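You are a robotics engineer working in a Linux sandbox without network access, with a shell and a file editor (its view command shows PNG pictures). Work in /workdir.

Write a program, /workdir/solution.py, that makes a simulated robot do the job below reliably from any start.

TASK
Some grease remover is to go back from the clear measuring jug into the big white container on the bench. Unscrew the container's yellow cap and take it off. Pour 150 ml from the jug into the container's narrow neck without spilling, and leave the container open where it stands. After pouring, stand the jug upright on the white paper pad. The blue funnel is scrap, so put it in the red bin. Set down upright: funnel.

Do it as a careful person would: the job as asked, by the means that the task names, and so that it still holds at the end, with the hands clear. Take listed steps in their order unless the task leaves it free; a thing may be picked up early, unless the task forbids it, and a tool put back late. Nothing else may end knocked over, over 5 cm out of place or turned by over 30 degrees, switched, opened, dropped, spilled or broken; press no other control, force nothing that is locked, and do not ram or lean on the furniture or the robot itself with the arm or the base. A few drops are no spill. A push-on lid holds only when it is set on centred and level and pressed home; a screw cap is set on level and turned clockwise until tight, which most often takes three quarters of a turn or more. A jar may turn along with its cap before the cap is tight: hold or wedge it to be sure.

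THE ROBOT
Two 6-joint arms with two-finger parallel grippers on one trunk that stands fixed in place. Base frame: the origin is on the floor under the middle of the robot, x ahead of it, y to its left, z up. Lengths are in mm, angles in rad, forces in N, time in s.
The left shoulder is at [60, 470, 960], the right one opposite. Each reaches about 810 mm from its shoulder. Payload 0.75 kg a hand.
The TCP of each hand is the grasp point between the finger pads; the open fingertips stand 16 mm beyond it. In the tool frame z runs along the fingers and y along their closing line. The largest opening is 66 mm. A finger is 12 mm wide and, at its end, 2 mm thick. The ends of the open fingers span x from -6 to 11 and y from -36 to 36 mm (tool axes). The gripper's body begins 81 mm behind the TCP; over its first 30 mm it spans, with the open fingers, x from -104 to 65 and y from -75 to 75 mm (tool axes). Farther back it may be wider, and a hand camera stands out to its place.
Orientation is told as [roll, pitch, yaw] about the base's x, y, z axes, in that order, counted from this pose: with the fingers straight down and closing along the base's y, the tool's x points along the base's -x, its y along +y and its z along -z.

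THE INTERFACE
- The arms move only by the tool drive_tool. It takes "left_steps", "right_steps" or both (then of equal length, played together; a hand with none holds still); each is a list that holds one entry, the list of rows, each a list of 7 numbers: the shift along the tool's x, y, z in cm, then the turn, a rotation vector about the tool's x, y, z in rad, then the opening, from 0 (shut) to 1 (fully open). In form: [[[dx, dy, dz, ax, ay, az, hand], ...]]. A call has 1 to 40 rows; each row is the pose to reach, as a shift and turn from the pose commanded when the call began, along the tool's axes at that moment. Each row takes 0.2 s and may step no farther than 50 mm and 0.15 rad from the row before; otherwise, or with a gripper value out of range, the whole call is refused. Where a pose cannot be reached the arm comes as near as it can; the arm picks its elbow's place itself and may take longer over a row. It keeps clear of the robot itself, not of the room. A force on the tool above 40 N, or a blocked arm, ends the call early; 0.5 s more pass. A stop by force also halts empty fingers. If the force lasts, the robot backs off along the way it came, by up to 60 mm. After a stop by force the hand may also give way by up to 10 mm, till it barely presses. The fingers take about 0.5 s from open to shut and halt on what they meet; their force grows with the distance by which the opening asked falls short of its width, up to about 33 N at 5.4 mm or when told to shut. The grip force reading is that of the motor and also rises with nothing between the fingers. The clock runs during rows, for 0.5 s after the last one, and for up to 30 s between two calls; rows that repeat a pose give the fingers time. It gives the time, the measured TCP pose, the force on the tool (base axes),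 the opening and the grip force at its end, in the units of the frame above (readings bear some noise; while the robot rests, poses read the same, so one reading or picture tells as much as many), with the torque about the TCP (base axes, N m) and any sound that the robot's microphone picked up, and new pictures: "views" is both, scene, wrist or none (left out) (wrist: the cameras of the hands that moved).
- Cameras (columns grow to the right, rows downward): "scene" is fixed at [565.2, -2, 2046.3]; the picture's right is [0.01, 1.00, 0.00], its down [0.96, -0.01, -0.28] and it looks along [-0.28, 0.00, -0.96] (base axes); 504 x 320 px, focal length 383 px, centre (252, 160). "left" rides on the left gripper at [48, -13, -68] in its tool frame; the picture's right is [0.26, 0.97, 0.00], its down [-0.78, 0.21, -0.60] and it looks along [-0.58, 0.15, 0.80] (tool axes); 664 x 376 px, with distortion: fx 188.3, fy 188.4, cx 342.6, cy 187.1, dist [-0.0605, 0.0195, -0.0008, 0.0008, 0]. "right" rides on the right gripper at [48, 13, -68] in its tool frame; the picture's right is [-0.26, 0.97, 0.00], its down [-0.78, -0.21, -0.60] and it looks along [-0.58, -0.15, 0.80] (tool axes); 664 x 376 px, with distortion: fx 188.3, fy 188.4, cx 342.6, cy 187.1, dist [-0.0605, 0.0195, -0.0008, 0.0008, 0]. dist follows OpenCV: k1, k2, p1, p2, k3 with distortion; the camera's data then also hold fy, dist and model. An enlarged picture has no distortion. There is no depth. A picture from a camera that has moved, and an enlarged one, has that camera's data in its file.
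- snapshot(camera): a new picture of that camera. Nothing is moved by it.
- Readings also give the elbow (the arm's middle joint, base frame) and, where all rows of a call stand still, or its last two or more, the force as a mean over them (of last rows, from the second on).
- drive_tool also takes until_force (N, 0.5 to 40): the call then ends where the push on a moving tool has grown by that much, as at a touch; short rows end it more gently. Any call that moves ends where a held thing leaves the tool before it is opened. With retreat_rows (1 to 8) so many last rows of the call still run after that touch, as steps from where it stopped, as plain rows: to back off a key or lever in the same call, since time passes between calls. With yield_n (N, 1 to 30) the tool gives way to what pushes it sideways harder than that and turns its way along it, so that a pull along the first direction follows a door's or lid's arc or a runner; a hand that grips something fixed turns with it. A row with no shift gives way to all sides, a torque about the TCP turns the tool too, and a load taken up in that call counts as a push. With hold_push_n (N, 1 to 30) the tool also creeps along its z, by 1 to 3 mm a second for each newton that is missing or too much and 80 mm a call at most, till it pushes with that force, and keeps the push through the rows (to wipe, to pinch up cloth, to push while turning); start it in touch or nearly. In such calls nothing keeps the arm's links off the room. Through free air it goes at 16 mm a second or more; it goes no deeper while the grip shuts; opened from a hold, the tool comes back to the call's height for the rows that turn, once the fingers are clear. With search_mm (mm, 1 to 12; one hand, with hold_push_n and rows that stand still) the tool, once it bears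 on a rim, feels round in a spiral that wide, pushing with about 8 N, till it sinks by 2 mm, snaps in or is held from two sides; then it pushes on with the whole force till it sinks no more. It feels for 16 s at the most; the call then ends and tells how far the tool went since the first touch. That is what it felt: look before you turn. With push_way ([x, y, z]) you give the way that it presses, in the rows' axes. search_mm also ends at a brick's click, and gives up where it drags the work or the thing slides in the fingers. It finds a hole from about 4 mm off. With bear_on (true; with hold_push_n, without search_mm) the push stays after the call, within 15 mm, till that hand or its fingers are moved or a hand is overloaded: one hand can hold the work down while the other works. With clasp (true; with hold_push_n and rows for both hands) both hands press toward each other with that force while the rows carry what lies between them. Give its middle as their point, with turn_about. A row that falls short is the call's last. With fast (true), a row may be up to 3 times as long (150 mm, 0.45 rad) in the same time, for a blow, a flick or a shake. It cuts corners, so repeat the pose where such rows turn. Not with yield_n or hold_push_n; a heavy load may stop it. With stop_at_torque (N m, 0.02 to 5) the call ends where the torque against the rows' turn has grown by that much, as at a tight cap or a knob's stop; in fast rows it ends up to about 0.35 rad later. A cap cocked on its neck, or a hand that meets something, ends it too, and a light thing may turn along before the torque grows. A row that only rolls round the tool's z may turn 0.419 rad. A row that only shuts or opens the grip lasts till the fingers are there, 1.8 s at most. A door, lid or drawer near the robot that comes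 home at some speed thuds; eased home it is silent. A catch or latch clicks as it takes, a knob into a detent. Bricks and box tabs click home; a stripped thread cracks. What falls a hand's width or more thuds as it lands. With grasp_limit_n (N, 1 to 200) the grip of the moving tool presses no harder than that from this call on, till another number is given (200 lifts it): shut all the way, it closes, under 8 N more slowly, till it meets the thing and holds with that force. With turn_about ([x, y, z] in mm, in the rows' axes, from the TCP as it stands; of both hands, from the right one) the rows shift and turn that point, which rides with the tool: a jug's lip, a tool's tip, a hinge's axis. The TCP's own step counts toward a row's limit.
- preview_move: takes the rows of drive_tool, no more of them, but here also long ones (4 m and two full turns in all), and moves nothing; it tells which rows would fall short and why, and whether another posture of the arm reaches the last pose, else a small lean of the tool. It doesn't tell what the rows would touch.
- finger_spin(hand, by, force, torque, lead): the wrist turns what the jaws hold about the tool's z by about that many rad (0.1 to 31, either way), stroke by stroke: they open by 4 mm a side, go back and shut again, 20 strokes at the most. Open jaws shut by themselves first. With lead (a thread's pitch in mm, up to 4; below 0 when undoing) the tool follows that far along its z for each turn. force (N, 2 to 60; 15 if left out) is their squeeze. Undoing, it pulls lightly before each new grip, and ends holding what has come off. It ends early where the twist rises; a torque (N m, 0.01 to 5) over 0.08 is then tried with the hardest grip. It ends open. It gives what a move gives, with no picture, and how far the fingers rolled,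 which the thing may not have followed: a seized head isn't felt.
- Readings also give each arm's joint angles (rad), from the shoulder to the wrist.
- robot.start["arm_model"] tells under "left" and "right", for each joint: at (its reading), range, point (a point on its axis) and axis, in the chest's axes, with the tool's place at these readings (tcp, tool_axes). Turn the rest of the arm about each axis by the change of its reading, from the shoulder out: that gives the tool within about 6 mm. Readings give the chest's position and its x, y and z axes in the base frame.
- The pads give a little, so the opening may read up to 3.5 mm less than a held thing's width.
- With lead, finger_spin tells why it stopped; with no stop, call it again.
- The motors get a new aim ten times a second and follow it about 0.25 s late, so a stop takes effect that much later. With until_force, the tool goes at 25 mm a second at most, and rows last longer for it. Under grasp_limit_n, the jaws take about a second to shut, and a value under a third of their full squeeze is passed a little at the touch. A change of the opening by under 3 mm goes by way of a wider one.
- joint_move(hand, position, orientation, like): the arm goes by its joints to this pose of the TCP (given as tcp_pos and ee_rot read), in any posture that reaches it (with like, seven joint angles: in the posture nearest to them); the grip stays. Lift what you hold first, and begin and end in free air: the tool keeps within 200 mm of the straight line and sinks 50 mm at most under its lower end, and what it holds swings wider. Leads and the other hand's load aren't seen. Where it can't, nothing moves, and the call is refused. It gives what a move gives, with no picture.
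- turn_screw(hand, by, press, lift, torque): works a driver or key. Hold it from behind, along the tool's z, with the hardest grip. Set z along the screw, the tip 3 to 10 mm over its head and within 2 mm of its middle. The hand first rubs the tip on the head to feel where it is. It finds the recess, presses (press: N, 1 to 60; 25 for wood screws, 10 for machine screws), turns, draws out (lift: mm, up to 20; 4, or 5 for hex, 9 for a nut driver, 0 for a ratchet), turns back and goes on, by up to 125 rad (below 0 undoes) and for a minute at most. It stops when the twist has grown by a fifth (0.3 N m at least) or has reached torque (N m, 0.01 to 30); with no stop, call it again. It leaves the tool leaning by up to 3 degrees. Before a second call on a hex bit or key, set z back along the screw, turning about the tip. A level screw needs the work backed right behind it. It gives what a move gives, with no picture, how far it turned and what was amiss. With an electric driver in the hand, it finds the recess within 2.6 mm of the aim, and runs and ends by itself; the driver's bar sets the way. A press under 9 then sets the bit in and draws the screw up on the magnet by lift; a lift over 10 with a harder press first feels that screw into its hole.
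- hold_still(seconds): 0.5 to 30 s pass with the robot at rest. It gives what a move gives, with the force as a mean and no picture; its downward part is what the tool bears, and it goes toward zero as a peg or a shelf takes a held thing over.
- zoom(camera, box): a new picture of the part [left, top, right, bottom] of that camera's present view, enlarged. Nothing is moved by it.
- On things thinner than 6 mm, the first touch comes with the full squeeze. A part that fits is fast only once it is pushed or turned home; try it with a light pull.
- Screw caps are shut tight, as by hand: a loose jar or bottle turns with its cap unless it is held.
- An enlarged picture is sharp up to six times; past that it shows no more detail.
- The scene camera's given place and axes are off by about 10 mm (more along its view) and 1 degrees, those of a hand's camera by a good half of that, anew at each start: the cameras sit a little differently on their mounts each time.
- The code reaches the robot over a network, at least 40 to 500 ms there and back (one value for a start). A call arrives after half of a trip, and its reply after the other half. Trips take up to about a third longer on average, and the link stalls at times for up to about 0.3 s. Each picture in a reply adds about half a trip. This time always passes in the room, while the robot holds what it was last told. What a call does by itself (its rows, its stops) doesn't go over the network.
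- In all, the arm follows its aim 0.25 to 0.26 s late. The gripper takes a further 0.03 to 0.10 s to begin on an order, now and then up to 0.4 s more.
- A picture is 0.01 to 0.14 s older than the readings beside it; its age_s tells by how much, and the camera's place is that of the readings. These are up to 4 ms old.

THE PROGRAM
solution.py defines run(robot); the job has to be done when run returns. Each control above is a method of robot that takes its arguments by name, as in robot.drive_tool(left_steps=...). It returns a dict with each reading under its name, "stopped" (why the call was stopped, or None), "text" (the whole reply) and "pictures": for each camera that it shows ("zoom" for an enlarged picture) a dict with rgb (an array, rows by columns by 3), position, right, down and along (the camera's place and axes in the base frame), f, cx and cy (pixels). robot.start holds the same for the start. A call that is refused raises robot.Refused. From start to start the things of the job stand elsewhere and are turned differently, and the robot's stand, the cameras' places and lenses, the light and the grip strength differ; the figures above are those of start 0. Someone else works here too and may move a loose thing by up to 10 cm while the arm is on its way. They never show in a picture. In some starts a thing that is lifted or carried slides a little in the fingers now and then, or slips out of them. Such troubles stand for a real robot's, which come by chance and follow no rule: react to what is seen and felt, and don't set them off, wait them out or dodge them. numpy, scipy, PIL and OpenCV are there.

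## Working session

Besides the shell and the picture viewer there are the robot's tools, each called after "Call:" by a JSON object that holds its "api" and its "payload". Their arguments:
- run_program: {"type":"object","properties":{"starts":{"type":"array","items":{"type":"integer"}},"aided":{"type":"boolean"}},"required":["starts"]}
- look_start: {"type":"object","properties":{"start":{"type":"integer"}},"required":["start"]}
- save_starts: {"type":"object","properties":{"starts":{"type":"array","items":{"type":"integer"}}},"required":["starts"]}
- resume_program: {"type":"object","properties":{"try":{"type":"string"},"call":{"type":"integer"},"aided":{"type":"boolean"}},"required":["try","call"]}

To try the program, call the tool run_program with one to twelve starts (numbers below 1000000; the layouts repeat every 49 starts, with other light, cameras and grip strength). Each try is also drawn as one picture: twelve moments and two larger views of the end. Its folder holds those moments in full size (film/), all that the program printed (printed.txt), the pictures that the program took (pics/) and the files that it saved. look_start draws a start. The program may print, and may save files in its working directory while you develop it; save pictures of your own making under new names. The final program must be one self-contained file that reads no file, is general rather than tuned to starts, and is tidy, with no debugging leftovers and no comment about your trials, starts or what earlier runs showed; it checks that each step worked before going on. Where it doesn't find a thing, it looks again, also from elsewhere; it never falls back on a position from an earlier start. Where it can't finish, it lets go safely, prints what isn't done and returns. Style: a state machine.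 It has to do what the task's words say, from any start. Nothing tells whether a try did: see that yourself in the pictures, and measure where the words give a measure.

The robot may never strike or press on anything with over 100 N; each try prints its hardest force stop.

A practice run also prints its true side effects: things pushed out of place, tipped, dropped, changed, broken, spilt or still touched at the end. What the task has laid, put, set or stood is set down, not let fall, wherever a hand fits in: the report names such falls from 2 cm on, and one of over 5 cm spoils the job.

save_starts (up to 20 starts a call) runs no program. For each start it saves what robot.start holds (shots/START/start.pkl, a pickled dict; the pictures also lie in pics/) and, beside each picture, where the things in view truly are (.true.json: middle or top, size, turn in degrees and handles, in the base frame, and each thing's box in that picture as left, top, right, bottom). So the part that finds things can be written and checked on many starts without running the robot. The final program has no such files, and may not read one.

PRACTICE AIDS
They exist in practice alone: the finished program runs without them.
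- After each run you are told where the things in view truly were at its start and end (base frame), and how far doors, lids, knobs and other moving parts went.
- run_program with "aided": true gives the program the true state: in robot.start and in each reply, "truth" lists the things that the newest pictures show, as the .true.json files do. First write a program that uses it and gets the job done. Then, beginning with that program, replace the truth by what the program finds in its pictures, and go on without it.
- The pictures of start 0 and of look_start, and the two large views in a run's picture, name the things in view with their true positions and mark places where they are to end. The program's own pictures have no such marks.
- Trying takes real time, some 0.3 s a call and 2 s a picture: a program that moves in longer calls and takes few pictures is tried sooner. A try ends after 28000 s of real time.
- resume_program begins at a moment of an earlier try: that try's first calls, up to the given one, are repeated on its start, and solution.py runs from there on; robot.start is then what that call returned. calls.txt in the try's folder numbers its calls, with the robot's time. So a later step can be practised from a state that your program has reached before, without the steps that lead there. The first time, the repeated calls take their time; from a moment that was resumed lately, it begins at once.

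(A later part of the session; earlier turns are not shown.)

```bash
cd /workdir; cat src/d_things.py src/e_room.py
```

```text
# ---------------------------------------------------------------- the shapes of the things

def rounded(half_x, half_y, r, z, front=np.inf):
    """A rectangle with round corners, cut off at x = front."""
    a = (np.arange(4)[:, None] + np.linspace(0, 1, 6)) * math.pi / 2
    signs = np.array([[1, 1], [-1, 1], [-1, -1], [1, -1]])[:, None]
    xy = (np.stack([np.cos(a), np.sin(a)], -1) * r + signs * [half_x - r, half_y - r]).reshape(-1, 2)
    return np.column_stack([np.minimum(xy[:, 0], front), xy[:, 1], np.full(24, float(z))])


def ball(centre, r):
    return np.vstack([ring(math.cos(a), math.sin(a), 12) for a in (-0.9, -0.45, 0, 0.45, 0.9)] + [UP, -UP]) * r + centre


class Shape:
    """Convex parts and lines in a thing's own frame, whose origin lies at its foot, on its axis.

    Each part is (name, feature, points, form, weight). The forms are "solid" (an outline that other solid
    parts may hide), "clear" (an outline that nothing hides), "loop" and "line".
    """

    def __init__(self, *parts):
        self.parts = parts
        self.points = np.vstack([part[2] for part in parts])
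        self.first = np.cumsum([0] + [len(part[2]) for part in parts])
        self.weights = {part[0]: part[4] for part in parts}
        self.afloat = np.concatenate([np.full(len(part[2]), part[0] == "level") for part in parts])[:, None] * UP

    def curves(self, uv, reach):
        lines = [hull(uv[k:k + len(points)], k) if form in ("solid", "clear") else strand(len(points), k, form == "loop")
                 for (_, _, points, form, _), k in zip(self.parts, self.first)]
        solids = [s for s, part in zip(lines, self.parts) if part[3] == "solid"]
        return [(name, kind, s, *(uv[o[:, 0]] for o in solids if o is not s and form == "solid"))
                for s, (name, kind, _, form, _) in zip(lines, self.parts)]


CAP = np.vstack([ring(23.6, 0), ring(23.6, 20), ring(22.2, 22)])
CANISTER = (
    ("belly", "edge", np.vstack([rounded(92, 64, 34, 20), rounded(92, 64, 34, 127)]), "solid", 0.5),
    ("chest", "edge", np.vstack([rounded(92, 64, 34, 127, 25.5), rounded(92, 64, 34, 216, 25.5),
                                 rounded(81, 53, 30, 230, 25.5), rounded(58, 30, 20, 244, 25.5)]), "solid", 0.5),
    ("step", "faint", np.array([[25.5, -62, 221], [26.5, -40, 242], [33.5, -20, 245],
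                                [33.5, 20, 245], [26.5, 40, 242], [25.5, 62, 221]]), "line", 0.5),
    ("bar", "faint", np.vstack([ball([77, 0, 140], 12), ball([77, 0, 222], 12)]), "clear", 0.3),
    ("bow", "faint", np.vstack([ball([45, 0, 232], 11.5), ball([71, 0, 230], 11.5)]), "clear", 0.5))
HANDLE = (("bow", "faint", box((58, 90), (-10.3, 10.3), (140,)), "clear", 0.7),
          ("bar", "faint", box((89.5, 98.5), (-10.3, 10.3), (37, 133)), "clear", 0.7))
CONE = ("cone", "blue", np.vstack([ring(57.5, 0), ring(57.5, 4.2), ring(8.3, 67, 12)]), "solid", 1)
BIN_FOOT, BIN_TOP = box((-69.5, 69.5), (-113, 111), (0,)), box((-72.5, 72.5), (-113, 113), (122.5,))
BIN = np.vstack([BIN_FOOT, BIN_TOP])
SHAPES = {
    "container": Shape(("cap", "yellow", CAP + UP * CAP_SEAT, "clear", 1), *CANISTER),
    "open container": Shape(("mouth", "dark", ring(20.8, MOUTH_HEIGHT), "clear", 1), *CANISTER),
    "container's end": Shape(("cap", "yellow", CAP + UP * CAP_SEAT, "clear", 1), *CANISTER[:2], (*CANISTER[3][:4], 1)),
    "container's top": Shape(("mouth", "faint", ring(21, MOUTH_HEIGHT), "loop", 1),
                             ("neck", "white", np.vstack([ring(21, MOUTH_HEIGHT), ring(21.5, 252)]), "solid", 1),
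                             ("shoulder", "white", np.vstack([rounded(92, 63, 34, 127, 25.5), rounded(92, 63, 34, 217, 25.5),
                                                              rounded(82, 53, 30, 226, 25.5), ring(21.5, 247)]), "solid", 1)),
    "cap": Shape(("cap", "yellow", CAP, "clear", 1)),
    "jug": Shape(("level", "edge", ring(50.3, 37), "loop", 1), ("rim", "glint", jug_rim(), "loop", 1.5),
                 ("wall", "faint", np.vstack([ring(50, 1), ring(58.6, 144)]), "clear", 0.5), *HANDLE),
    "pad": Shape(("sheet", "white", box((-74, 74), (-52.5, 52.5), (PAD_TOP,)), "clear", 1)),
    "funnel's cone": Shape(CONE),
    "funnel": Shape(CONE,
                    ("tab", "blue", np.vstack([ring(11.4, 1, 16) + [66.5, 0, 0], box((50,), (-11.4, 11.4), (1,))]), "solid", 0.5),
                    ("spout", "edge", np.vstack([ring(8.3, 67, 12), ring(4.5, 123, 12)]), "clear", 0.3)),
    "bin": Shape(("tray", "red", np.vstack([BIN_FOOT, box((-71.3, 71.3), (-114, 112), (74,))]), "solid", 1),
                 ("back", "red", BIN[BIN[:, 1] > 0], "solid", 0.7), ("near side", "red", BIN[BIN[:, 0] < 0], "solid", 0.5),
                 ("far side", "red", BIN[BIN[:, 0] > 0], "solid", 0.5), ("rim", "faint", BIN_TOP[[0, 1, 3, 2]], "line", 0.6)),
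    "bin's front": Shape(("walls", "red", BIN, "clear", 1),
                         ("floor", "faint", box((-68, 68), (-30, 110.5), (BIN_FLOOR,))[[0, 1, 3, 2]], "line", 0.5),
                         ("label", "white", box((-52, 52), (-116,), (34, 58)), "clear", 1)),
}
NECK = np.vstack([ring(21, 0), ring(21.3, -8)])
FINGER = np.array([[2.5, 30.9, 11.2], [2.5, 32.9, 11.2], [11.4, 30.9, 11.4], [11.2, 32.9, 11.3],
                   [-8.6, 33.8, -20], [-7, 44.2, -20], [18.2, 33, -20], [18, 46.6, -21]])


def fingers(width):
    """The ends of both fingers in the tool's frame."""
    one = FINGER - [0, 33 - width / 2, 0]
    return np.array([one, one * [1, -1, 1]])


def finger_model(T):
    def curves(uv, reach):
        outlines = {k: hull(uv[k:k + 8], k) for k in (0, 8)}
        return [(k, "dark", outline[(outline < k + 4).any(1)]) for k, outline in outlines.items()]
    return lambda x: carry(T @ moved(np.eye(4), x, LENS["left"]), np.vstack(fingers(66))), curves, {0: 1, 8: 1}


def shape_model(name, T, pivot):
    shape = SHAPES[name]
    return lambda x: carry(moved(T, x, pivot), shape.points + shape.afloat * x[6]), shape.curves, shape.weights


def neck_model(T):
    def curves(uv, reach):
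        side = hull(uv)
        return [("mouth", "edge", strand(48, 0, True)), ("sides", "edge", side[(side < 48).sum(1) == 1])]
    return lambda x: carry(moved(T, x, np.zeros(3)), NECK), curves, {"mouth": 1, "sides": 0.5}


def jug_model(J, eye, up=None):
    """The jug seen from the side; x[6] is what it holds.

    Without up it stands on the level and is seen from higher up, where the liquid's far edge and the handle show well.
    """
    handle = Shape(*HANDLE)
    low = len(JUG)
    marks = 192 + 6 * np.arange(7)[:, None]
    near = ring(1, 0, 64) @ unit(carry(inverse(J), eye) * [1, 1, 0]) > 0.17
    weights = {"liquid": 1, "level": 1, "rim": 1, "marks": 1, "ends": 0.3, "wall": 1, "far": 0.3}
    if up is None:
        weights.update(handle.weights, liquid=2.5, level=0.3, far=0)

    def points(x):
        K = moved(J, x, JUG_MIDDLE)
        return carry(K, np.vstack([JUG, liquid(x[6], UP if up is None else up @ K[:3, :3]), handle.points]))

    def curves(uv, reach):
        surface = strand(64, low + 64, True)
        body, wall = hull(uv[low:low + 128], low), hull(uv[96:192], 96)
        found = [(10, "rim", "glint", strand(96, 0, True)), (10, "marks", "tick", (marks[:, None] + strand(4)).reshape(-1, 2)),
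                 (6, "ends", "tick end", marks + [4, 5]), (4, "wall", "edge", wall[(wall < 144).any(1)])]
        if up is None:
            found += [(99, "liquid", "liquid", body), (4, "level", "glint", surface[near])]
            found += [(6, name, kind, s + low + 128) for name, kind, s in handle.curves(uv[low + 128:], reach)]
        else:
            found += [(99, "liquid", "liquid", body[(body < low + 64).any(1)]), (4, "far", "edge", surface[~near]),
                      (99, "level", "liquid", surface[near & np.roll(near, -1)])]
        return [curve for widest, *curve in found if reach <= widest]
    return points, curves, weights


class Look(NamedTuple):
    """How a thing shows from above: a patch of one colour at some height, and where on the bench to seek it."""
    colour: str
    height: float
    inner: float
    outer: float
    frame: float
    area: tuple
    yaws: np.ndarray
    good: float


ALL_ROUND = np.radians(np.arange(0, 360, 12))
LOOKS = {
    "container": Look("yellow", 282, 20, 28, 130, (160, 560, -220, 280), ALL_ROUND, 0.48),
    "open container": Look("dark", MOUTH_HEIGHT, 15, 26, 130, (160, 560, -220, 280), ALL_ROUND, 0.48),
    "cap": Look("yellow", 20, 20, 28, 70, (160, 700, -560, 560), np.zeros(1), 0.5),
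    "jug": Look("brown", 30, 48, 62, 135, (170, 760, -620, 60), ALL_ROUND, 0.55),
    "pad": Look("white", PAD_TOP, 45, 88, 120, (250, 760, -620, 0), ALL_ROUND[:15], 0.6),
    "funnel": Look("blue", 15, 50, 70, 100, (170, 690, -200, 540), ALL_ROUND, 0.6),
    "bin": Look("red", 60, 80, 140, 170, (300, 740, -200, 240), np.radians([-12, 0, 12]), 0.4),
}


def disc(radius, size):
    return (np.hypot(*np.mgrid[-size:size + 1, -size:size + 1]) <= radius).astype(np.float32)


def spots(view, name, count):
    """The likeliest places of a thing: patches of its colour and size that stand out from what is round them."""
    look = LOOKS[name]
    x, y = np.meshgrid(np.arange(40.0, 880, 4), np.arange(-760.0, 700, 4), indexing="ij")
    grid = np.stack([x, y, np.full(x.shape, BENCH + look.height)], -1)
    uv = view.project(grid)
    flat = sample(view.map(look.colour), uv)
    size = int(look.outer / 4) + 3
    middle, rest = disc(look.inner / 4, size), disc(size, size) - disc(look.outer / 4, size)
    sector = np.floor(np.arctan2(*np.mgrid[-size:size + 1, -size:size + 1]) * 4 / math.pi) % 8

    def by_sectors(image, band):
        return np.sort([cv2.filter2D(image, -1, band * (sector == k) / band[sector == k].sum()) for k in range(8)], axis=0)

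    around = by_sectors(flat, rest)[-2] if look.colour in ("white", "dark") else cv2.filter2D(flat, -1, rest / rest.sum())
    score = cv2.filter2D(flat, -1, middle / middle.sum()) - around
    if name == "container":
        score += cv2.filter2D(sample(view.map("white"), uv), -1, rest / rest.sum())
    if name == "jug":  # a liquid that mirrors the light is pale, but still has a sharp round edge and is plain around
        edges = np.minimum(np.hypot(*np.gradient(sample(view.map("liquid"), uv))), 0.12)
        score += 12 * (by_sectors(edges, disc(14, size) - disc(11, size))[1] - by_sectors(edges, rest)[3])
    x0, x1, y0, y1 = look.area
    score[~((x > x0) & (x < x1) & (y > y0) & (y < y1) & view.inside(uv))] = -np.inf
    found = []
    while len(found) < count and np.isfinite(score.max()):
        found.append(grid.reshape(-1, 3)[score.argmax()])
        score[np.linalg.norm(grid - found[-1], axis=-1) < 70] = -np.inf
    return [pose(p - UP * look.height) for p in found]


def locate(view, name, guess, yaws=(0,), covers=()):
    """Fits a thing near the guessed pose, at the same height and tilt. Gives the score and the pose."""
    shape, look = SHAPES[name], LOOKS[name]
    base, anchor = guess[:3, 3], carry(guess, UP * look.height)
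    ray = unit(anchor - view.p)

    def points(x):
        return (shape.points + shape.afloat * x[4]) @ (rotz(x[3]) @ guess[:3, :3]).T + base + [x[0], x[1], 0] + ray * x[2]

    def attempt(near, yaw, reaches):
        x0, spread = [*near[:2], 0, yaw, near[4]], [15, 15, 15, 0.15, 8 * shape.afloat.any()]
        return fit(view, (points, shape.curves, shape.weights), x0, spread, reaches, covers=covers)

    scatter = RANDOM.normal(size=(30 + 20 * shape.afloat.any(), 5)) * [look.inner / 3, look.inner / 3, 0, 0, 10]
    first = max((attempt(x, yaws[k % len(yaws)], (16, 10, 5, 3)) for k, x in enumerate(scatter)), key=lambda a: a[0])[1]
    score, x = max((attempt(first, yaw, (10, 6, 4, 3, 2)) for yaw in (*yaws, first[3])), key=lambda a: a[0])
    sight = anchor + [x[0], x[1], 0] + ray * x[2] - view.p
    return score, pose(base + view.p + sight * (anchor[2] - view.p[2]) / sight[2] - anchor, rotz(x[3]) @ guess[:3, :3])


# ---------------------------------------------------------------- obstacles and routes

# Blocks stand on the bench: name, middle x and y, half sizes, corner radius and height, in the thing's frame.
BLOCKS = {
    "container": [("body", 0, 0, 92, 64, 34, 135), ("body", -45, 0, 47, 64, 34, 220), ("body", 0, 0, 26, 64, 3, 222),
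                  ("body", -22, 0, 54, 46, 25, 243), ("bar", 57, 0, 32, 12, 10, 243), ("neck", 0, 0, 24, 24, 24, 286)],
    "jug": [("jug", 0, 0, 59, 59, 59, 145), ("jug", -55, 0, 15, 15, 15, 145), ("handle", 78, 0, 22, 11, 3, 142)],
    "bin": [("bin", -71, 0, 3, 114, 0, 125), ("bin", 71, 0, 3, 114, 0, 125), ("bin", 0, 110, 73, 5, 0, 125),
            ("bin", 0, -114, 73, 5, 0, 76), ("gauge", 250, 10, 150, 60, 20, 230), ("conveyor", 270, 482, 300, 108, 0, 115)],
    "funnel": [("funnel", 0, 0, 58, 58, 58, 14), ("funnel", 0, 0, 42, 42, 42, 35), ("funnel", 0, 0, 26, 26, 26, 55),
               ("funnel", 66, 0, 12, 12, 12, 6), ("spout", 0, 0, 9, 9, 9, 125)],
    "pad": [("pad", 0, 0, 74, 53, 0, 9)],
    "cap": [("cap", 0, 0, 24, 24, 24, 26)],
}
FIXED = [("bench", 700, 0, 510, 1500, 0, 0), ("stand", -100, 0, 290, 800, 0, 35)] + [
    ("stand", 60, y, r, r, r, top) for y in (-470, 470) for r, top in ((100, 60), (68, 225))]


def balls(points, radius):
    return np.column_stack([points, np.full(len(points), float(radius))])


def hand_balls(opening):
    fingers = [balls(box(xs, (-33 * opening - r, 33 * opening + r), (z,)), r) for xs, z, r in (
        ((0, 8), 14, 2), ((-7, 10), 0, 4), ((-12, 0, 15), -20, 8), ((-16, 2, 20), -42, 12), ((-10, 12), -66, 12))]
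    return np.vstack(fingers + [balls(box((-23, 18), (-64, -32, 0, 32, 64), (-90,)), 14),
                                balls(box((53,), (-14, 14), (-76, -90)), 14),
                                balls(box((-60, -90), (-10, 10), (-122,)), 25),
                                balls(box((0,), (0,), (-130, -165, -200)), 40)])


LOAD_BALLS = {
    "jug": balls(np.vstack([ring(jug_wall(z) - 8, z, 14) for z in (8, 40, 72, 104, 136)] + [[[-62, 0, 138]]]), 8),
    "funnel": balls(np.vstack([ring(53.5, 4, 28), ring(32, 32, 10), [[73, 0, 4], [66, 7, 4], [66, -7, 4]]]), 4),
    "cap": balls(ring(13, 11, 6), 11),
}


class Load(NamedTuple):
    """A thing in a hand: its name, the tool's pose in the thing's frame, and how far it may tilt on the way."""
    name: str
    grip: np.ndarray
    tilt: float = math.pi


def short_of(value, wanted, scale):
    return float((np.maximum(wanted - np.asarray(value), 0) ** 2).sum()) / scale ** 2


def grows(gaps, rate, enough):
    """Do the gaps along a path grow at that rate from both of its ends, till they are wide enough?"""
    way = np.arange(len(gaps))[:, None] * rate - 3
    return np.all(gaps >= np.minimum(np.minimum(gaps[0] + way, gaps[-1] + way[::-1]), enough))


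class Room:
    """Where the things stand, how the arms are posed and what they hold."""

    def __init__(self):
        self.things = {}
        self.joints = {side: PARK for side in OTHER}
        self.loads = {side: None for side in OTHER}
        self.headroom = 135.0

    def poses(self):
        """The poses of the things, those in the hands included."""
        held = {load.name: fk(side, self.joints[side]) @ inverse(load.grip) for side, load in self.loads.items() if load}
        return {**self.things, **held}

    def supposing(self, side=None, q=None, **things):
        """A copy with an arm posed otherwise, or with things put elsewhere or (None) taken away."""
        room = Room()
        room.things = {name: T for name, T in {**self.things, **things}.items() if T is not None}
        room.joints, room.loads = {**self.joints, **({side: q} if side else {})}, dict(self.loads)
        return room

    def blocks(self, skip):
        far = max([570] + [T[0, 3] + 80 for T in self.things.values()])
        rows = [(*block, 0.0) for block in FIXED + [("equipment", far + 400, 0, 400, 1500, 0, 105)]]
        for thing, T in self.things.items():
            rows += [(name, *carry(T, [x, y, 0])[:2], *size, yaw_of(T)) for name, x, y, *size in BLOCKS[thing]]
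        return np.array([row[1:] for row in rows if row[0] not in skip]).T

    def distances(self, centres, skip=()):
        """From each point to each block."""
        x, y, half_x, half_y, r, top, yaw = self.blocks(skip).astype(np.float32)
        centres = centres.astype(np.float32)
        dx, dy = centres[..., :1] - x, centres[..., 1:2] - y
        a = np.abs(dx * np.cos(yaw) + dy * np.sin(yaw)) - (half_x - r)
        b = np.abs(dy * np.cos(yaw) - dx * np.sin(yaw)) - (half_y - r)
        flat = np.hypot(np.maximum(a, 0), np.maximum(b, 0)) + np.minimum(np.maximum(a, b), 0) - r
        high = centres[..., 2:] - (np.float32(BENCH) + top)
        return np.hypot(np.maximum(flat, 0), np.maximum(high, 0)) + np.minimum(np.maximum(flat, high), 0)

    def body(self, side, Q, opening, load):
        """The arm as balls (middles for each pose, radii): the hand, the forearm, the upper arm and the load."""
        elbow, wrist, T = chain(side, Q)

        def in_hand(b):
            return b[:, :3] @ T[:, :3, :3].transpose(0, 2, 1) + T[:, None, :3, 3], b[:, 3]

        def link(a, b, shares):
            return a[:, None] + np.array(shares)[:, None] * (b - a)[:, None], np.full(len(shares), 36.0)

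        held = LOAD_BALLS[load.name] if load else np.zeros((0, 4))
        held = np.column_stack([carry(inverse(load.grip), held[:, :3]), held[:, 3]]) if load else held
        return (in_hand(hand_balls(opening)), link(wrist, elbow, (0.15, 0.3, 0.45, 0.6, 0.8, 1.0)),
                link(elbow, SHOULDER[side], (0.2, 0.4, 0.6)), in_hand(held))

    def gaps(self, side, Q, opening=1.0, load=None, skip=(), load_skip=()):
        """For each pose the clearances to each block, to the other arm and to the arm's own links."""
        def joined(*parts):
            return np.concatenate([p[0] for p in parts], 1), np.concatenate([p[1] for p in parts])

        def between(a, b):
            d = np.linalg.norm(a[0][:, :, None].astype(np.float32) - b[0][:, None].astype(np.float32), axis=-1)
            return (d - a[1][:, None] - b[1]).min((1, 2))[:, None]

        hand, fore, upper, held = self.body(side, Q, opening, load)
        arm = joined(hand, fore)
        other = joined(*self.body(OTHER[side], self.joints[OTHER[side]], 1.0, self.loads[OTHER[side]]))
        front = joined((hand[0][:, :-3], hand[1][:-3]), held)
        columns = [(self.distances(arm[0], skip) - arm[1][:, None]).min(1),
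                   between(joined(arm, held), other) - 15, between(front, joined(fore, upper)) + 10]
        if load:
            columns.append((self.distances(held[0], load_skip) - held[1][:, None]).min(1))
        return np.hstack(columns)

    def cost(self, side, Q, opening=1.0, load=None, skip=(), load_skip=(), precise=True):
        """How awkward a joint path is: near things or joint limits, with the elbow or the wrist too straight."""
        if Q is None:
            return math.inf
        bend = Q[:, 2].min() - CRANK - (0.2 if load and load.name == "jug" else 0)
        jump = np.abs(np.diff(Q, axis=0)).max(initial=0)
        if bend < 0.65 or jump > 1.0 or outreach(Q) < 45:
            return math.inf
        gap = self.gaps(side, Q, opening, load, skip, load_skip).min(0)
        if gap.min() < 0:
            return math.inf
        return (short_of(gap, 25, 14) + short_of(gap, 8, 3) + short_of(bend, 1.1, 0.12) + short_of(-jump, -0.3, 0.3)
                + short_of(np.minimum(Q - Q_LO, Q_HI - Q).min(), 0.3, 0.12) + short_of(outreach(Q), 100, 30)
                + short_of(np.abs(Q[:, 4]).min(), 0.4, 0.2) * precise + 0.15 * np.abs(Q[:, [3, 5]]).mean())

    def route(self, side, goal, opening=1.0, margin=30):
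        """A joint path to the goal that keeps well off everything, high over the bench and a load upright enough."""
        start, load = self.joints[side], self.loads[side]
        A, B = fk(side, start), fk(side, goal)
        least_bend = min(start[2], goal[2], CRANK + 1.3) - 0.02
        least_outreach = min(outreach(np.array([start, goal])), 90) - 5
        found = []
        for attempt in range(900):
            corners = [start]
            for t in ([], [RANDOM.uniform()], [RANDOM.uniform(0, 0.3), RANDOM.uniform(0.7, 1)])[attempt and 1 + attempt % 2]:
                via = backed(shifted(blend(A, B, t), RANDOM.normal(0, 45, 3) + UP * RANDOM.uniform(0, 220)), RANDOM.uniform(0, 80))
                near = start + t * (goal - start)
                Q = trace(side, [via], near)
                if Q is None or (not load and attempt % 3 == 0):
                    Q = [np.clip(near + RANDOM.normal(0, 0.25, 6) + [0, -0.35, 0.1, 0, 0, 0], Q_LO + 0.1, Q_HI - 0.1)]
                corners.append(Q[0])
            Q = resampled(side, np.array(corners + [goal]), 25, 0.15)
            if Q[:, 2].min() < least_bend or outreach(Q) < least_outreach or (found and len(Q) >= len(found[-1])):
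                continue
            T = chain(side, Q)[2]
            if load and np.min((T @ inverse(load.grip))[:, 2, 2]) < math.cos(load.tilt):
                continue
            hand, _, _, held = self.body(side, Q, opening, load)
            height = np.hstack([centres[..., 2] - radii for centres, radii in (hand, held)]).min(1, keepdims=True) - BENCH
            if (grows(height, 10 if attempt < 600 else 2, self.headroom)
                    and grows(self.gaps(side, Q, opening, load), 3, margin if attempt < 600 else 15)):
                found.append(Q)
            if found and (attempt == 0 or attempt > 120):
                break
        if not found:
            raise Setback(f"no free way for the {side} arm")
        return found[-1]
```

```bash
cd /workdir; cat src/f_plan.py src/g_arm.py
```

```text
# ---------------------------------------------------------------- choosing grasps and places

BAR = np.array([77.0, 0.0, 192.0])
CAP_GRIP = 16.0
BAR_OPENING, HANDLE_OPENING, BOW_OPENING, SPOUT_OPENING = 0.8, 0.5, 0.8, 0.6
JUG_SAG = math.radians(9)
JUG_CARRY_TILT = math.radians(33)
JUG_SHOW_TILT = math.radians(24)
JUG_FAR_LOOK, JUG_NEAR_LOOK = tool([78, -118, 215], math.pi / 2, 0.95), tool([98, -70, 122], math.pi / 2, 0.58)
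LIP_PLACE = np.array([-3.0, 0.0, 31.0])


class Plan(NamedTuple):
    """A grasp or a place: the tool's pose in the thing's frame and the joint path that leads to it."""
    cost: float
    side: str
    grip: np.ndarray
    path: np.ndarray
    extra: object = None


def ranked(plans):
    return sorted((plan for plan in plans if plan.cost < math.inf), key=lambda plan: plan.cost)


def best(plans, what):
    plans = ranked(plans)
    if not plans:
        raise Setback(f"no way to {what}")
    return plans[0]


def bearing(side, p):
    return math.atan2(p[1] - SHOULDER[side][1], p[0] - SHOULDER[side][0])


def holds(room, side):
    """Grasps on the container's handle."""
    C = room.things["container"]
    for aside, dip in itertools.product(np.radians(np.arange(-84, 85, 12)), np.radians([20, 30, 42])):
        grip = tool(BAR, math.pi + aside, dip)
        for Q in traces(side, line(backed(C @ grip, 90), C @ grip)):
            yield Plan(room.cost(side, Q, BAR_OPENING, skip=("bar",)) + 0.5 * aside ** 2 + 2 * dip ** 2, side, grip, Q)


def stroke_poses(T, axis, stroke):
    return [swung(T, axis, UP * a) for a in np.linspace(0, stroke, math.ceil(abs(stroke) / 0.15) + 1)]


def cap_path(T, axis, stroke):
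    arc = stroke_poses(T, axis, stroke)
    return line(backed(T, 80), T)[:-1] + arc[:-1] + line(arc[-1], shifted(backed(arc[-1], 15), UP * 35))


def strokes(room, side):
    """Grasps on the cap, each with the angle by which the hand can take it round."""
    C = room.things["container"]
    cap = carry(C, UP * (CAP_SEAT + CAP_GRIP))
    for stroke, aside, dip in itertools.product((1.3, 0.95, 0.7), np.radians([-40, -20, 0, 20, 40]), np.radians([27, 33, 39, 45])):
        T = tool(cap, bearing(side, cap) + aside - stroke / 2, dip)
        for Q in traces(side, cap_path(T, cap, stroke)):
            cost = room.cost(side, Q, skip=("neck",), precise=False) + 2.5 / stroke + 6 * (0.8 - dip) ** 2
            yield Plan(cost, side, inverse(C) @ T, Q, stroke)


def plan_opening(room):
    """Which hand holds the container and how, and how the other one turns the cap."""
    pairs = []
    for holder, turner in OTHER.items():
        turns = ranked(strokes(room.supposing(holder, PARK), turner))[:16]
        for hold in ranked(holds(room.supposing(turner, PARK), holder))[:5]:
            held = room.supposing(holder, hold.path[-1])
            pairs += [hold._replace(extra=plan, cost=hold.cost + plan.cost + held.cost(turner, plan.path, skip=("neck",), precise=False))
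                      for plan in turns]
    return best(pairs, "hold the container and turn its cap")


def cap_places(room, side, bare):
    """Places for the cap in the hand, on bare bench among the other things; bare(points) tells where that is."""
    load = room.loads[side]
    xy = np.array([T[:2, 3] for T in room.things.values()])
    spots = box(np.arange(xy[:, 0].min() + 15, min(xy[:, 0].max(), 540), 25), np.arange(-400, 420, 25), (BENCH,))
    free = room.distances(spots + UP * 2, ("bench",)).min(1)
    good = (free > 42) & bare(spots) & (np.abs(spots[:, 1] - SHOULDER[side][1]) < 420)
    dip = max(-math.asin(load.grip[2, 2]), math.radians(47))
    for p, gap in sorted(zip(spots[good], free[good]), key=lambda a: -a[1])[:80]:
        for aside in (-1.2, -0.6, 0, 0.6, 1.2):
            T = tool(p, bearing(side, p) + aside, dip)
            low = (carry(T @ inverse(load.grip), LOAD_BALLS["cap"][:, :3])[:, 2] - 11).min()
            T = shifted(T, UP * (BENCH - low))
            Q = trace(side, line(shifted(T, UP * 70), T), room.joints[side])
            cost = room.cost(side, Q, load=load, skip=("bench",), load_skip=("bench",)) + short_of(gap, 100, 30) + abs(p[1]) / 400
            yield Plan(cost, side, inverse(pose(p)) @ T, Q, p)


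def waiting_places(room, side):
    """Poses in which a hand holds its load level, off to its own side, where it hides nothing from above."""
    load = room.loads[side]
    for x, yaw in itertools.product((320, 400, 480), np.radians(np.arange(0, 360, 20))):
        for Q in traces(side, [pose([x, 1.2 * SHOULDER[side][1], 1120], rotz(yaw) @ load.grip[:3, :3])]):
            yield Plan(room.cost(side, Q, 0.5, load, precise=False) + np.abs(Q[0] - room.joints[side]).max(), side, load.grip, Q)


def sagged(grip):
    """The grip on the jug once its weight has bent the fingers."""
    return swung(grip, grip[:3, 3], grip[:3, 2] * JUG_SAG)


def pour_step(mouth, azimuth, tilt, onset):
    """The jug's pose on its way to the neck: the lip comes in and down as the tilt nears the onset of the flow."""
    early = max(0.0, onset - math.radians(3) - tilt)
    return pour_pose(mouth + rotz(azimuth) @ (LIP_PLACE + early * np.array([-95, 0, 60])), azimuth, tilt)


def pour_tilts(ml):
    """The tilts at which the flow sets in and at which the wanted amount has left."""
    return brim_tilt(ml - 30), brim_tilt(ml - AMOUNT - 55)


def lookouts(room, side, target, eyes):
    """Poses in which a hand's camera has the target in view; eyes are its places, each with a cost."""
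    for (eye, cost), aside in itertools.product(eyes, (0, 0.25 if side == "left" else -0.25)):
        T = gaze(side, eye, target, aside)
        for Q in traces(side, [T]):
            yield Plan(room.cost(side, Q, precise=False) + cost + 3 * abs(aside), side, T, Q)


def neck_lookouts(room, mouth, azimuth):
    """The left camera sees the neck and the tilted jug from the side."""
    eyes = [(mouth + distance * heading(azimuth - math.pi / 2 + oblique) + UP * 50, (oblique / 0.3) ** 2 + (290 - distance) / 60)
            for oblique in np.radians([0, 12, 24]) for distance in (290, 250)]
    return lookouts(room, "left", mouth - 55 * heading(azimuth) + UP * 35, eyes)


def bin_lookouts(room):
    """The right camera sees into the bin over its low front."""
    B = room.things["bin"]
    eyes = [(carry(B, [x, y, z]), (x / 60) ** 2 + (y + 380) / 60 + (300 - z) / 60)
            for x in (0, -40, -80, -120) for y in (-380, -320) for z in (300, 250)]
    return lookouts(room, "right", carry(B, UP * 110), eyes)


def pours(room, load, near, ml):
    """Directions in which to pour, each with its lookout."""
    mouth = carry(room.things["container"], UP * MOUTH_HEIGHT)
    onset, last = pour_tilts(ml)
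    for azimuth in np.radians(np.arange(110, 211, 10)):
        poses = [pour_step(mouth, azimuth, tilt, onset) @ load.grip for tilt in np.linspace(JUG_SHOW_TILT, last, 8)]
        Q = trace("right", [shifted(poses[0], UP * 20)] + poses, near)
        cost = room.supposing("left", PARK).cost("right", Q, HANDLE_OPENING, load, load_skip=("neck",))
        if cost < math.inf:
            for lookout in ranked(neck_lookouts(room.supposing("right", Q[0]), mouth, azimuth))[:1]:
                cost += lookout.cost + short_of(-np.abs(Q[0] - near).max(), -1.8, 0.3)
                yield Plan(cost, "right", load.grip, Q, (azimuth, lookout.path[0]))


def jug_places(room, load, near):
    """Ways to stand the jug in the hand on the pad and to draw the hand away."""
    centre = carry(room.things["pad"], UP * PAD_TOP)
    for yaw in np.radians(np.arange(-170, 61, 10)):
        J = pose(centre, rotz(yaw))
        T = J @ load.grip
        Q = trace("right", line(shifted(T, UP * 70), T), near)
        cost = room.cost("right", Q, 0.15, load, load_skip=("bench", "pad", "equipment"))
        if cost < math.inf:
            away = trace("right", line(T, backed(T, 70)), Q[-1])
            cost += room.cost("right", away, HANDLE_OPENING) + short_of(-np.abs(Q[0] - near).max(), -1.5, 0.3)
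            yield Plan(cost, "right", load.grip, Q, J)


def handle_grasps(room):
    """Grasps on the jug's handle from the side on which the scale is."""
    J = room.things["jug"]
    for dip in np.radians([10, 18, 26]):
        grip = tool([98, 6, 92], math.pi / 2, dip)
        for Q in traces("right", line(J @ JUG_FAR_LOOK, J @ JUG_NEAR_LOOK, backed(J @ grip, 45), J @ grip)):
            lift = trace("right", line(J @ grip, shifted(J @ sagged(grip), UP * 60)), Q[-1])
            cost = room.cost("right", Q, HANDLE_OPENING, skip=("handle",), precise=False) + short_of(abs(Q[-1, 4]), 0.4, 0.2)
            cost += room.supposing(jug=None).cost("right", lift, 0.15, Load("jug", grip), load_skip=("bench", "pad", "stand"))
            yield Plan(cost, "right", grip, Q)


def jug_jobs(room, ml):
    """Grasps on the jug, judged with the pour and the place on the pad that follow."""
    empty = room.supposing(jug=None)
    for grasp in ranked(handle_grasps(room)):
        load = Load("jug", sagged(grasp.grip))
        for pour in ranked(pours(empty, load, grasp.path[-1], ml))[:1]:
            for place in ranked(jug_places(empty, load, pour.path[0]))[:1]:
                yield grasp._replace(cost=grasp.cost + pour.cost + place.cost, extra=pour)


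def jug_turns(room):
    """Ways to swivel the standing jug by the top of its handle, to where the handle is easy to take."""
    J = room.things["jug"]
    empty = room.supposing(jug=None)
    for yaw in np.radians(np.arange(-110, 1, 22)):
        after = min((plan.cost for plan in handle_grasps(room.supposing(jug=pose(J[:3, 3], rotz(yaw))))), default=math.inf)
        by = (yaw - yaw_of(J)) % (2 * math.pi)
        for angle, lean, roll in itertools.product((by, by - 2 * math.pi), np.radians([-25, 0, 25]), (0, math.pi)):
            if after < math.inf and 0.3 < abs(angle) < 4.2:
                grip = pose([90, 0, 131], roty(lean) @ R_DOWN @ rotz(roll))
                arc = stroke_poses(J @ grip, J[:3, 3], angle)
                for Q in traces("right", line(backed(arc[0], 80), arc[0])[:-1] + arc[:-1] + line(arc[-1], backed(arc[-1], 60))):
                    cost = empty.cost("right", Q, BOW_OPENING) + 2 * after + 0.5 * abs(angle) + 3 * lean ** 2
                    yield Plan(cost, "right", grip, Q, angle)


def funnel_places(room, load, near=None):
    """Ways to lower the funnel in the hand into the bin. It may lean on the way in, which eases the reach."""
    B = room.things["bin"]
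    for y, yaw, lean in itertools.product((0, 20, 36), np.radians(np.arange(-100, -19, 10)), (0.1, 0.35)):
        F = pose(carry(B, [0, y, BIN_FLOOR]), rotz(yaw - math.atan2(load.grip[1, 2], load.grip[0, 2])))
        T = F @ load.grip
        poses = [shifted(swung(F, F[:3, 3], -np.cross(UP, heading(yaw)) * lean * t), UP * (150 + 60 * lean) * t)
                 for t in np.linspace(1, 0, 7)]
        for Q in traces("left", [P @ load.grip for P in poses]):
            cost = room.cost("left", Q, 0.3, load, load_skip=("bench",), precise=False) + lean + y / 100
            if cost < math.inf:
                away = trace("left", line(T, shifted(backed(T, 30), UP * 20)), Q[-1])
                cost += room.cost("left", away, 0.4, precise=False) + (0 if near is None else 0.3 * np.abs(Q[0] - near).max())
                yield Plan(cost, "left", load.grip, Q, poses)


def funnel_jobs(room):
    """Grasps on the funnel's spout, judged with the place in the bin. The tab has to end along the bin."""
    F = room.things["funnel"]
    empty = room.supposing(funnel=None)
    for (dip, roll), height in itertools.product(np.radians([(62, 0), (52, 0), (50, 180), (42, 180), (35, 180)]), (108, 117)):
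        grasps = []
        for aside in np.radians(np.arange(0, 360, 15)):
            grip = tool([0, 0, height], aside, dip) @ pose([0, 0, 0], rotz(roll))
            for Q in traces("left", line(backed(F @ grip, 80), F @ grip)):
                cost = room.cost("left", Q, SPOUT_OPENING, skip=("spout",)) + (height - 108) / 4
                grasps.append(Plan(cost, "left", grip, Q, aside))
        for low, high in ((-0.1, 0.4), (0.4, 0.9), (-0.6, -0.1)):
            for grasp in ranked(plan for plan in grasps if low <= wrap(2 * plan.extra) / 2 < high)[:1]:
                for place in ranked(funnel_places(empty, Load("funnel", grasp.grip), grasp.path[-1]))[:1]:
                    yield grasp._replace(cost=grasp.cost + place.cost, extra=place)


# ---------------------------------------------------------------- driving the arms

PLAY = np.array([0.005, 0.011, 0.008, 0.006, 0.006, 0.006])
BRISK, STEADY, GENTLE = (25, 0.11), (20, 0.06), (10, 0.04)


class Link:
    """The robot's controls; keeps the newest readings and the arms' joint angles in the room."""

    def __init__(self, robot, room):
        self.robot, self.room, self.readings = robot, room, {}
        self.take(robot.start)

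    def take(self, reply):
        self.readings.update(reply)
        for side in OTHER:
            self.room.joints[side] = np.delete(np.array(self.readings[side + "_joint angles"], float), 2)
        return reply

    def call(self, control, **arguments):
        try:
            return self.take(getattr(self.robot, control)(**arguments))
        except self.robot.Refused as refusal:
            raise Setback(f"{control} was refused: {refusal}") from refusal

    def tool_pose(self, side):
        R = Rotation.from_euler("xyz", self.readings[side + "_ee_rot"]).as_matrix() @ R_DOWN
        return pose(self.readings[side + "_tcp_pos"], R)


class Arm:
    """One soft arm. Its aim leads the wanted joint angles by their sag and by the play that friction causes."""

    def __init__(self, link, side):
        self.link, self.room, self.side = link, link.room, side
        self.opening = 1.0
        self.rebase()

    def rebase(self):
        self.command, self.exact = self.link.tool_pose(self.side), False
        self.aim = self.goal = self.q
        self.sag, self.slack = np.zeros(6), np.zeros(6)

    def synchronise(self):
        """A move by the joints makes the commanded pose known exactly, which rows that pass a straight wrist need."""
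        T, self.exact = fk(self.side, self.aim), True
        self.link.call("joint_move", hand=self.side, position=T[:3, 3].tolist(), like=np.insert(self.aim, 2, 0).tolist(),
                       orientation=Rotation.from_matrix(T[:3, :3] @ R_DOWN).as_euler("xyz").tolist())
        self.command = T

    @property
    def q(self):
        return self.room.joints[self.side]

    @property
    def pose(self):
        return fk(self.side, self.q)

    @property
    def width(self):
        return self.link.readings[self.side + "_width"]

    @property
    def load(self):
        return self.room.loads[self.side]

    @load.setter
    def load(self, load):
        self.room.loads[self.side] = load

    def drive(self, aims):
        for first in range(0, len(aims), 30):
            chunk = aims[first:first + 30]
            poses = chain(self.side, chunk)[2]
            rows = [[*D[:3, 3] / 10, *rotvec(D[:3, :3]), self.opening] for D in inverse(self.command) @ poses]
            reply = self.link.call("drive_tool", **{self.side + "_steps": [np.array(rows).tolist()]})
            self.command, self.aim = poses[-1], chunk[-1]
            self.exact &= "out of reach" not in reply["text"]
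            if reply["stopped"] or apart(self.pose, self.command) > 75 or twist(self.pose, self.command) > 0.22:
                self.rebase()
                raise Setback(f"the {self.side} arm did not get through: {reply['stopped'] or 'it fell short'}")

    def follow(self, path, pace=BRISK, free=True):
        """Follows a joint path. free: the arm now rests in free air, so that what it lags by is its sag."""
        play = PLAY * ([1, 1.5, 1.2, 1, 1, 1] if self.load and self.load.name == "jug" else 1)
        if free:
            lag = self.aim - self.q - play * self.slack
            if abs(self.q[4]) < 0.2:  # the two rolls of a straight wrist share one axis
                lag[[3, 5]] = lag[[3, 5]].mean()
            self.sag, self.goal = np.clip(lag, -0.07, 0.07), self.q
        Q = resampled(self.side, np.vstack([self.goal, path]), *pace)
        aims = [self.aim]
        for step, q in zip(np.diff(Q, axis=0), Q[1:]):
            self.slack = np.clip(self.slack + 1.5 * step / play, -1, 1)
            aims.append(np.clip(q + self.sag + play * self.slack, Q_LO + 0.01, Q_HI - 0.01))
        self.goal = Q[-1]
        self.drive(resampled(self.side, np.array(aims), *pace)[1:])

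    def path(self, poses):
        """The joint path through the poses, unless one is out of reach or the wrist would have to swing over."""
        Q = trace(self.side, poses, self.goal)
        if Q is not None:
            ends = np.vstack([self.goal, Q])
            corners, middles = (chain(self.side, rows)[2][:, :3, 3] for rows in (ends, (ends[1:] + ends[:-1]) / 2))
            if np.linalg.norm(middles - (corners[1:] + corners[:-1]) / 2, axis=1).max() < 15:
                return Q
        raise Setback(f"the {self.side} arm can't reach that far")

    def move(self, *corners, pace=STEADY, free=True):
        self.follow(self.path(line(self.pose if free else fk(self.side, self.goal), *corners)[1:]), pace, free)

    def settle(self, T):
        """Goes to T. The wrist alone, which sticks least, takes out what is left across the fingers' direction."""
        for k in range(3):
            miss = carry(inverse(self.pose), T[:3, 3])
            if abs(miss[2]) < 3.5 and np.linalg.norm(miss) < 8 and (k or twist(self.pose, T) < 0.04):
                break
            self.move(T)
        for _ in range(2):
            across = np.cross(self.pose[:3, 2], T[:3, 3] - self.pose[:3, 3])
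            if np.linalg.norm(across) > 2.5:
                self.move(swung(self.pose, backed(self.pose, HAND)[:3, 3], across / HAND), pace=GENTLE)

    def travel(self, goal, opening=None, margin=30):
        """Goes round everything to the joint angles; an empty hand takes the opening on the way.

        An arm that is stopped goes back a little, and later routes run higher.
        """
        if not self.exact:
            self.synchronise()
        path = self.room.route(self.side, goal, self.width / 66 if opening is None else max(opening, self.width / 66), margin)
        self.opening = self.opening if opening is None else opening
        try:
            self.follow(path, STEADY if self.load else BRISK)
        except Setback:
            self.room.headroom += 40
            reached = np.abs(path - self.q).max(1).argmin()
            self.follow(path[:reached + 1][::-1][:4], GENTLE)
            raise

    def grip(self, opening):
        self.opening = opening
        self.drive(np.array([self.aim] * 3))

    def lower(self, T):
        """Goes down toward T and on, till the arm falls behind and pushes because its load rests on something; then eases off."""
        def lag_and_push(height, free):
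            self.move(shifted(T, UP * height), pace=GENTLE, free=free)
            return np.array([self.pose[2, 3] - T[2, 3] - height, self.link.readings[self.side + "_ft_force"][2]])

        lag_and_push(40, True)
        idle = lag_and_push(30, True)
        for height in range(26, -36, -4):
            lag, push = lag_and_push(height, False) - idle
            if lag > 8 or (lag > 1.5 and push > 5):
                lag_and_push(height + lag - 3, False)
                return
        raise Setback("nothing bears the load")
```

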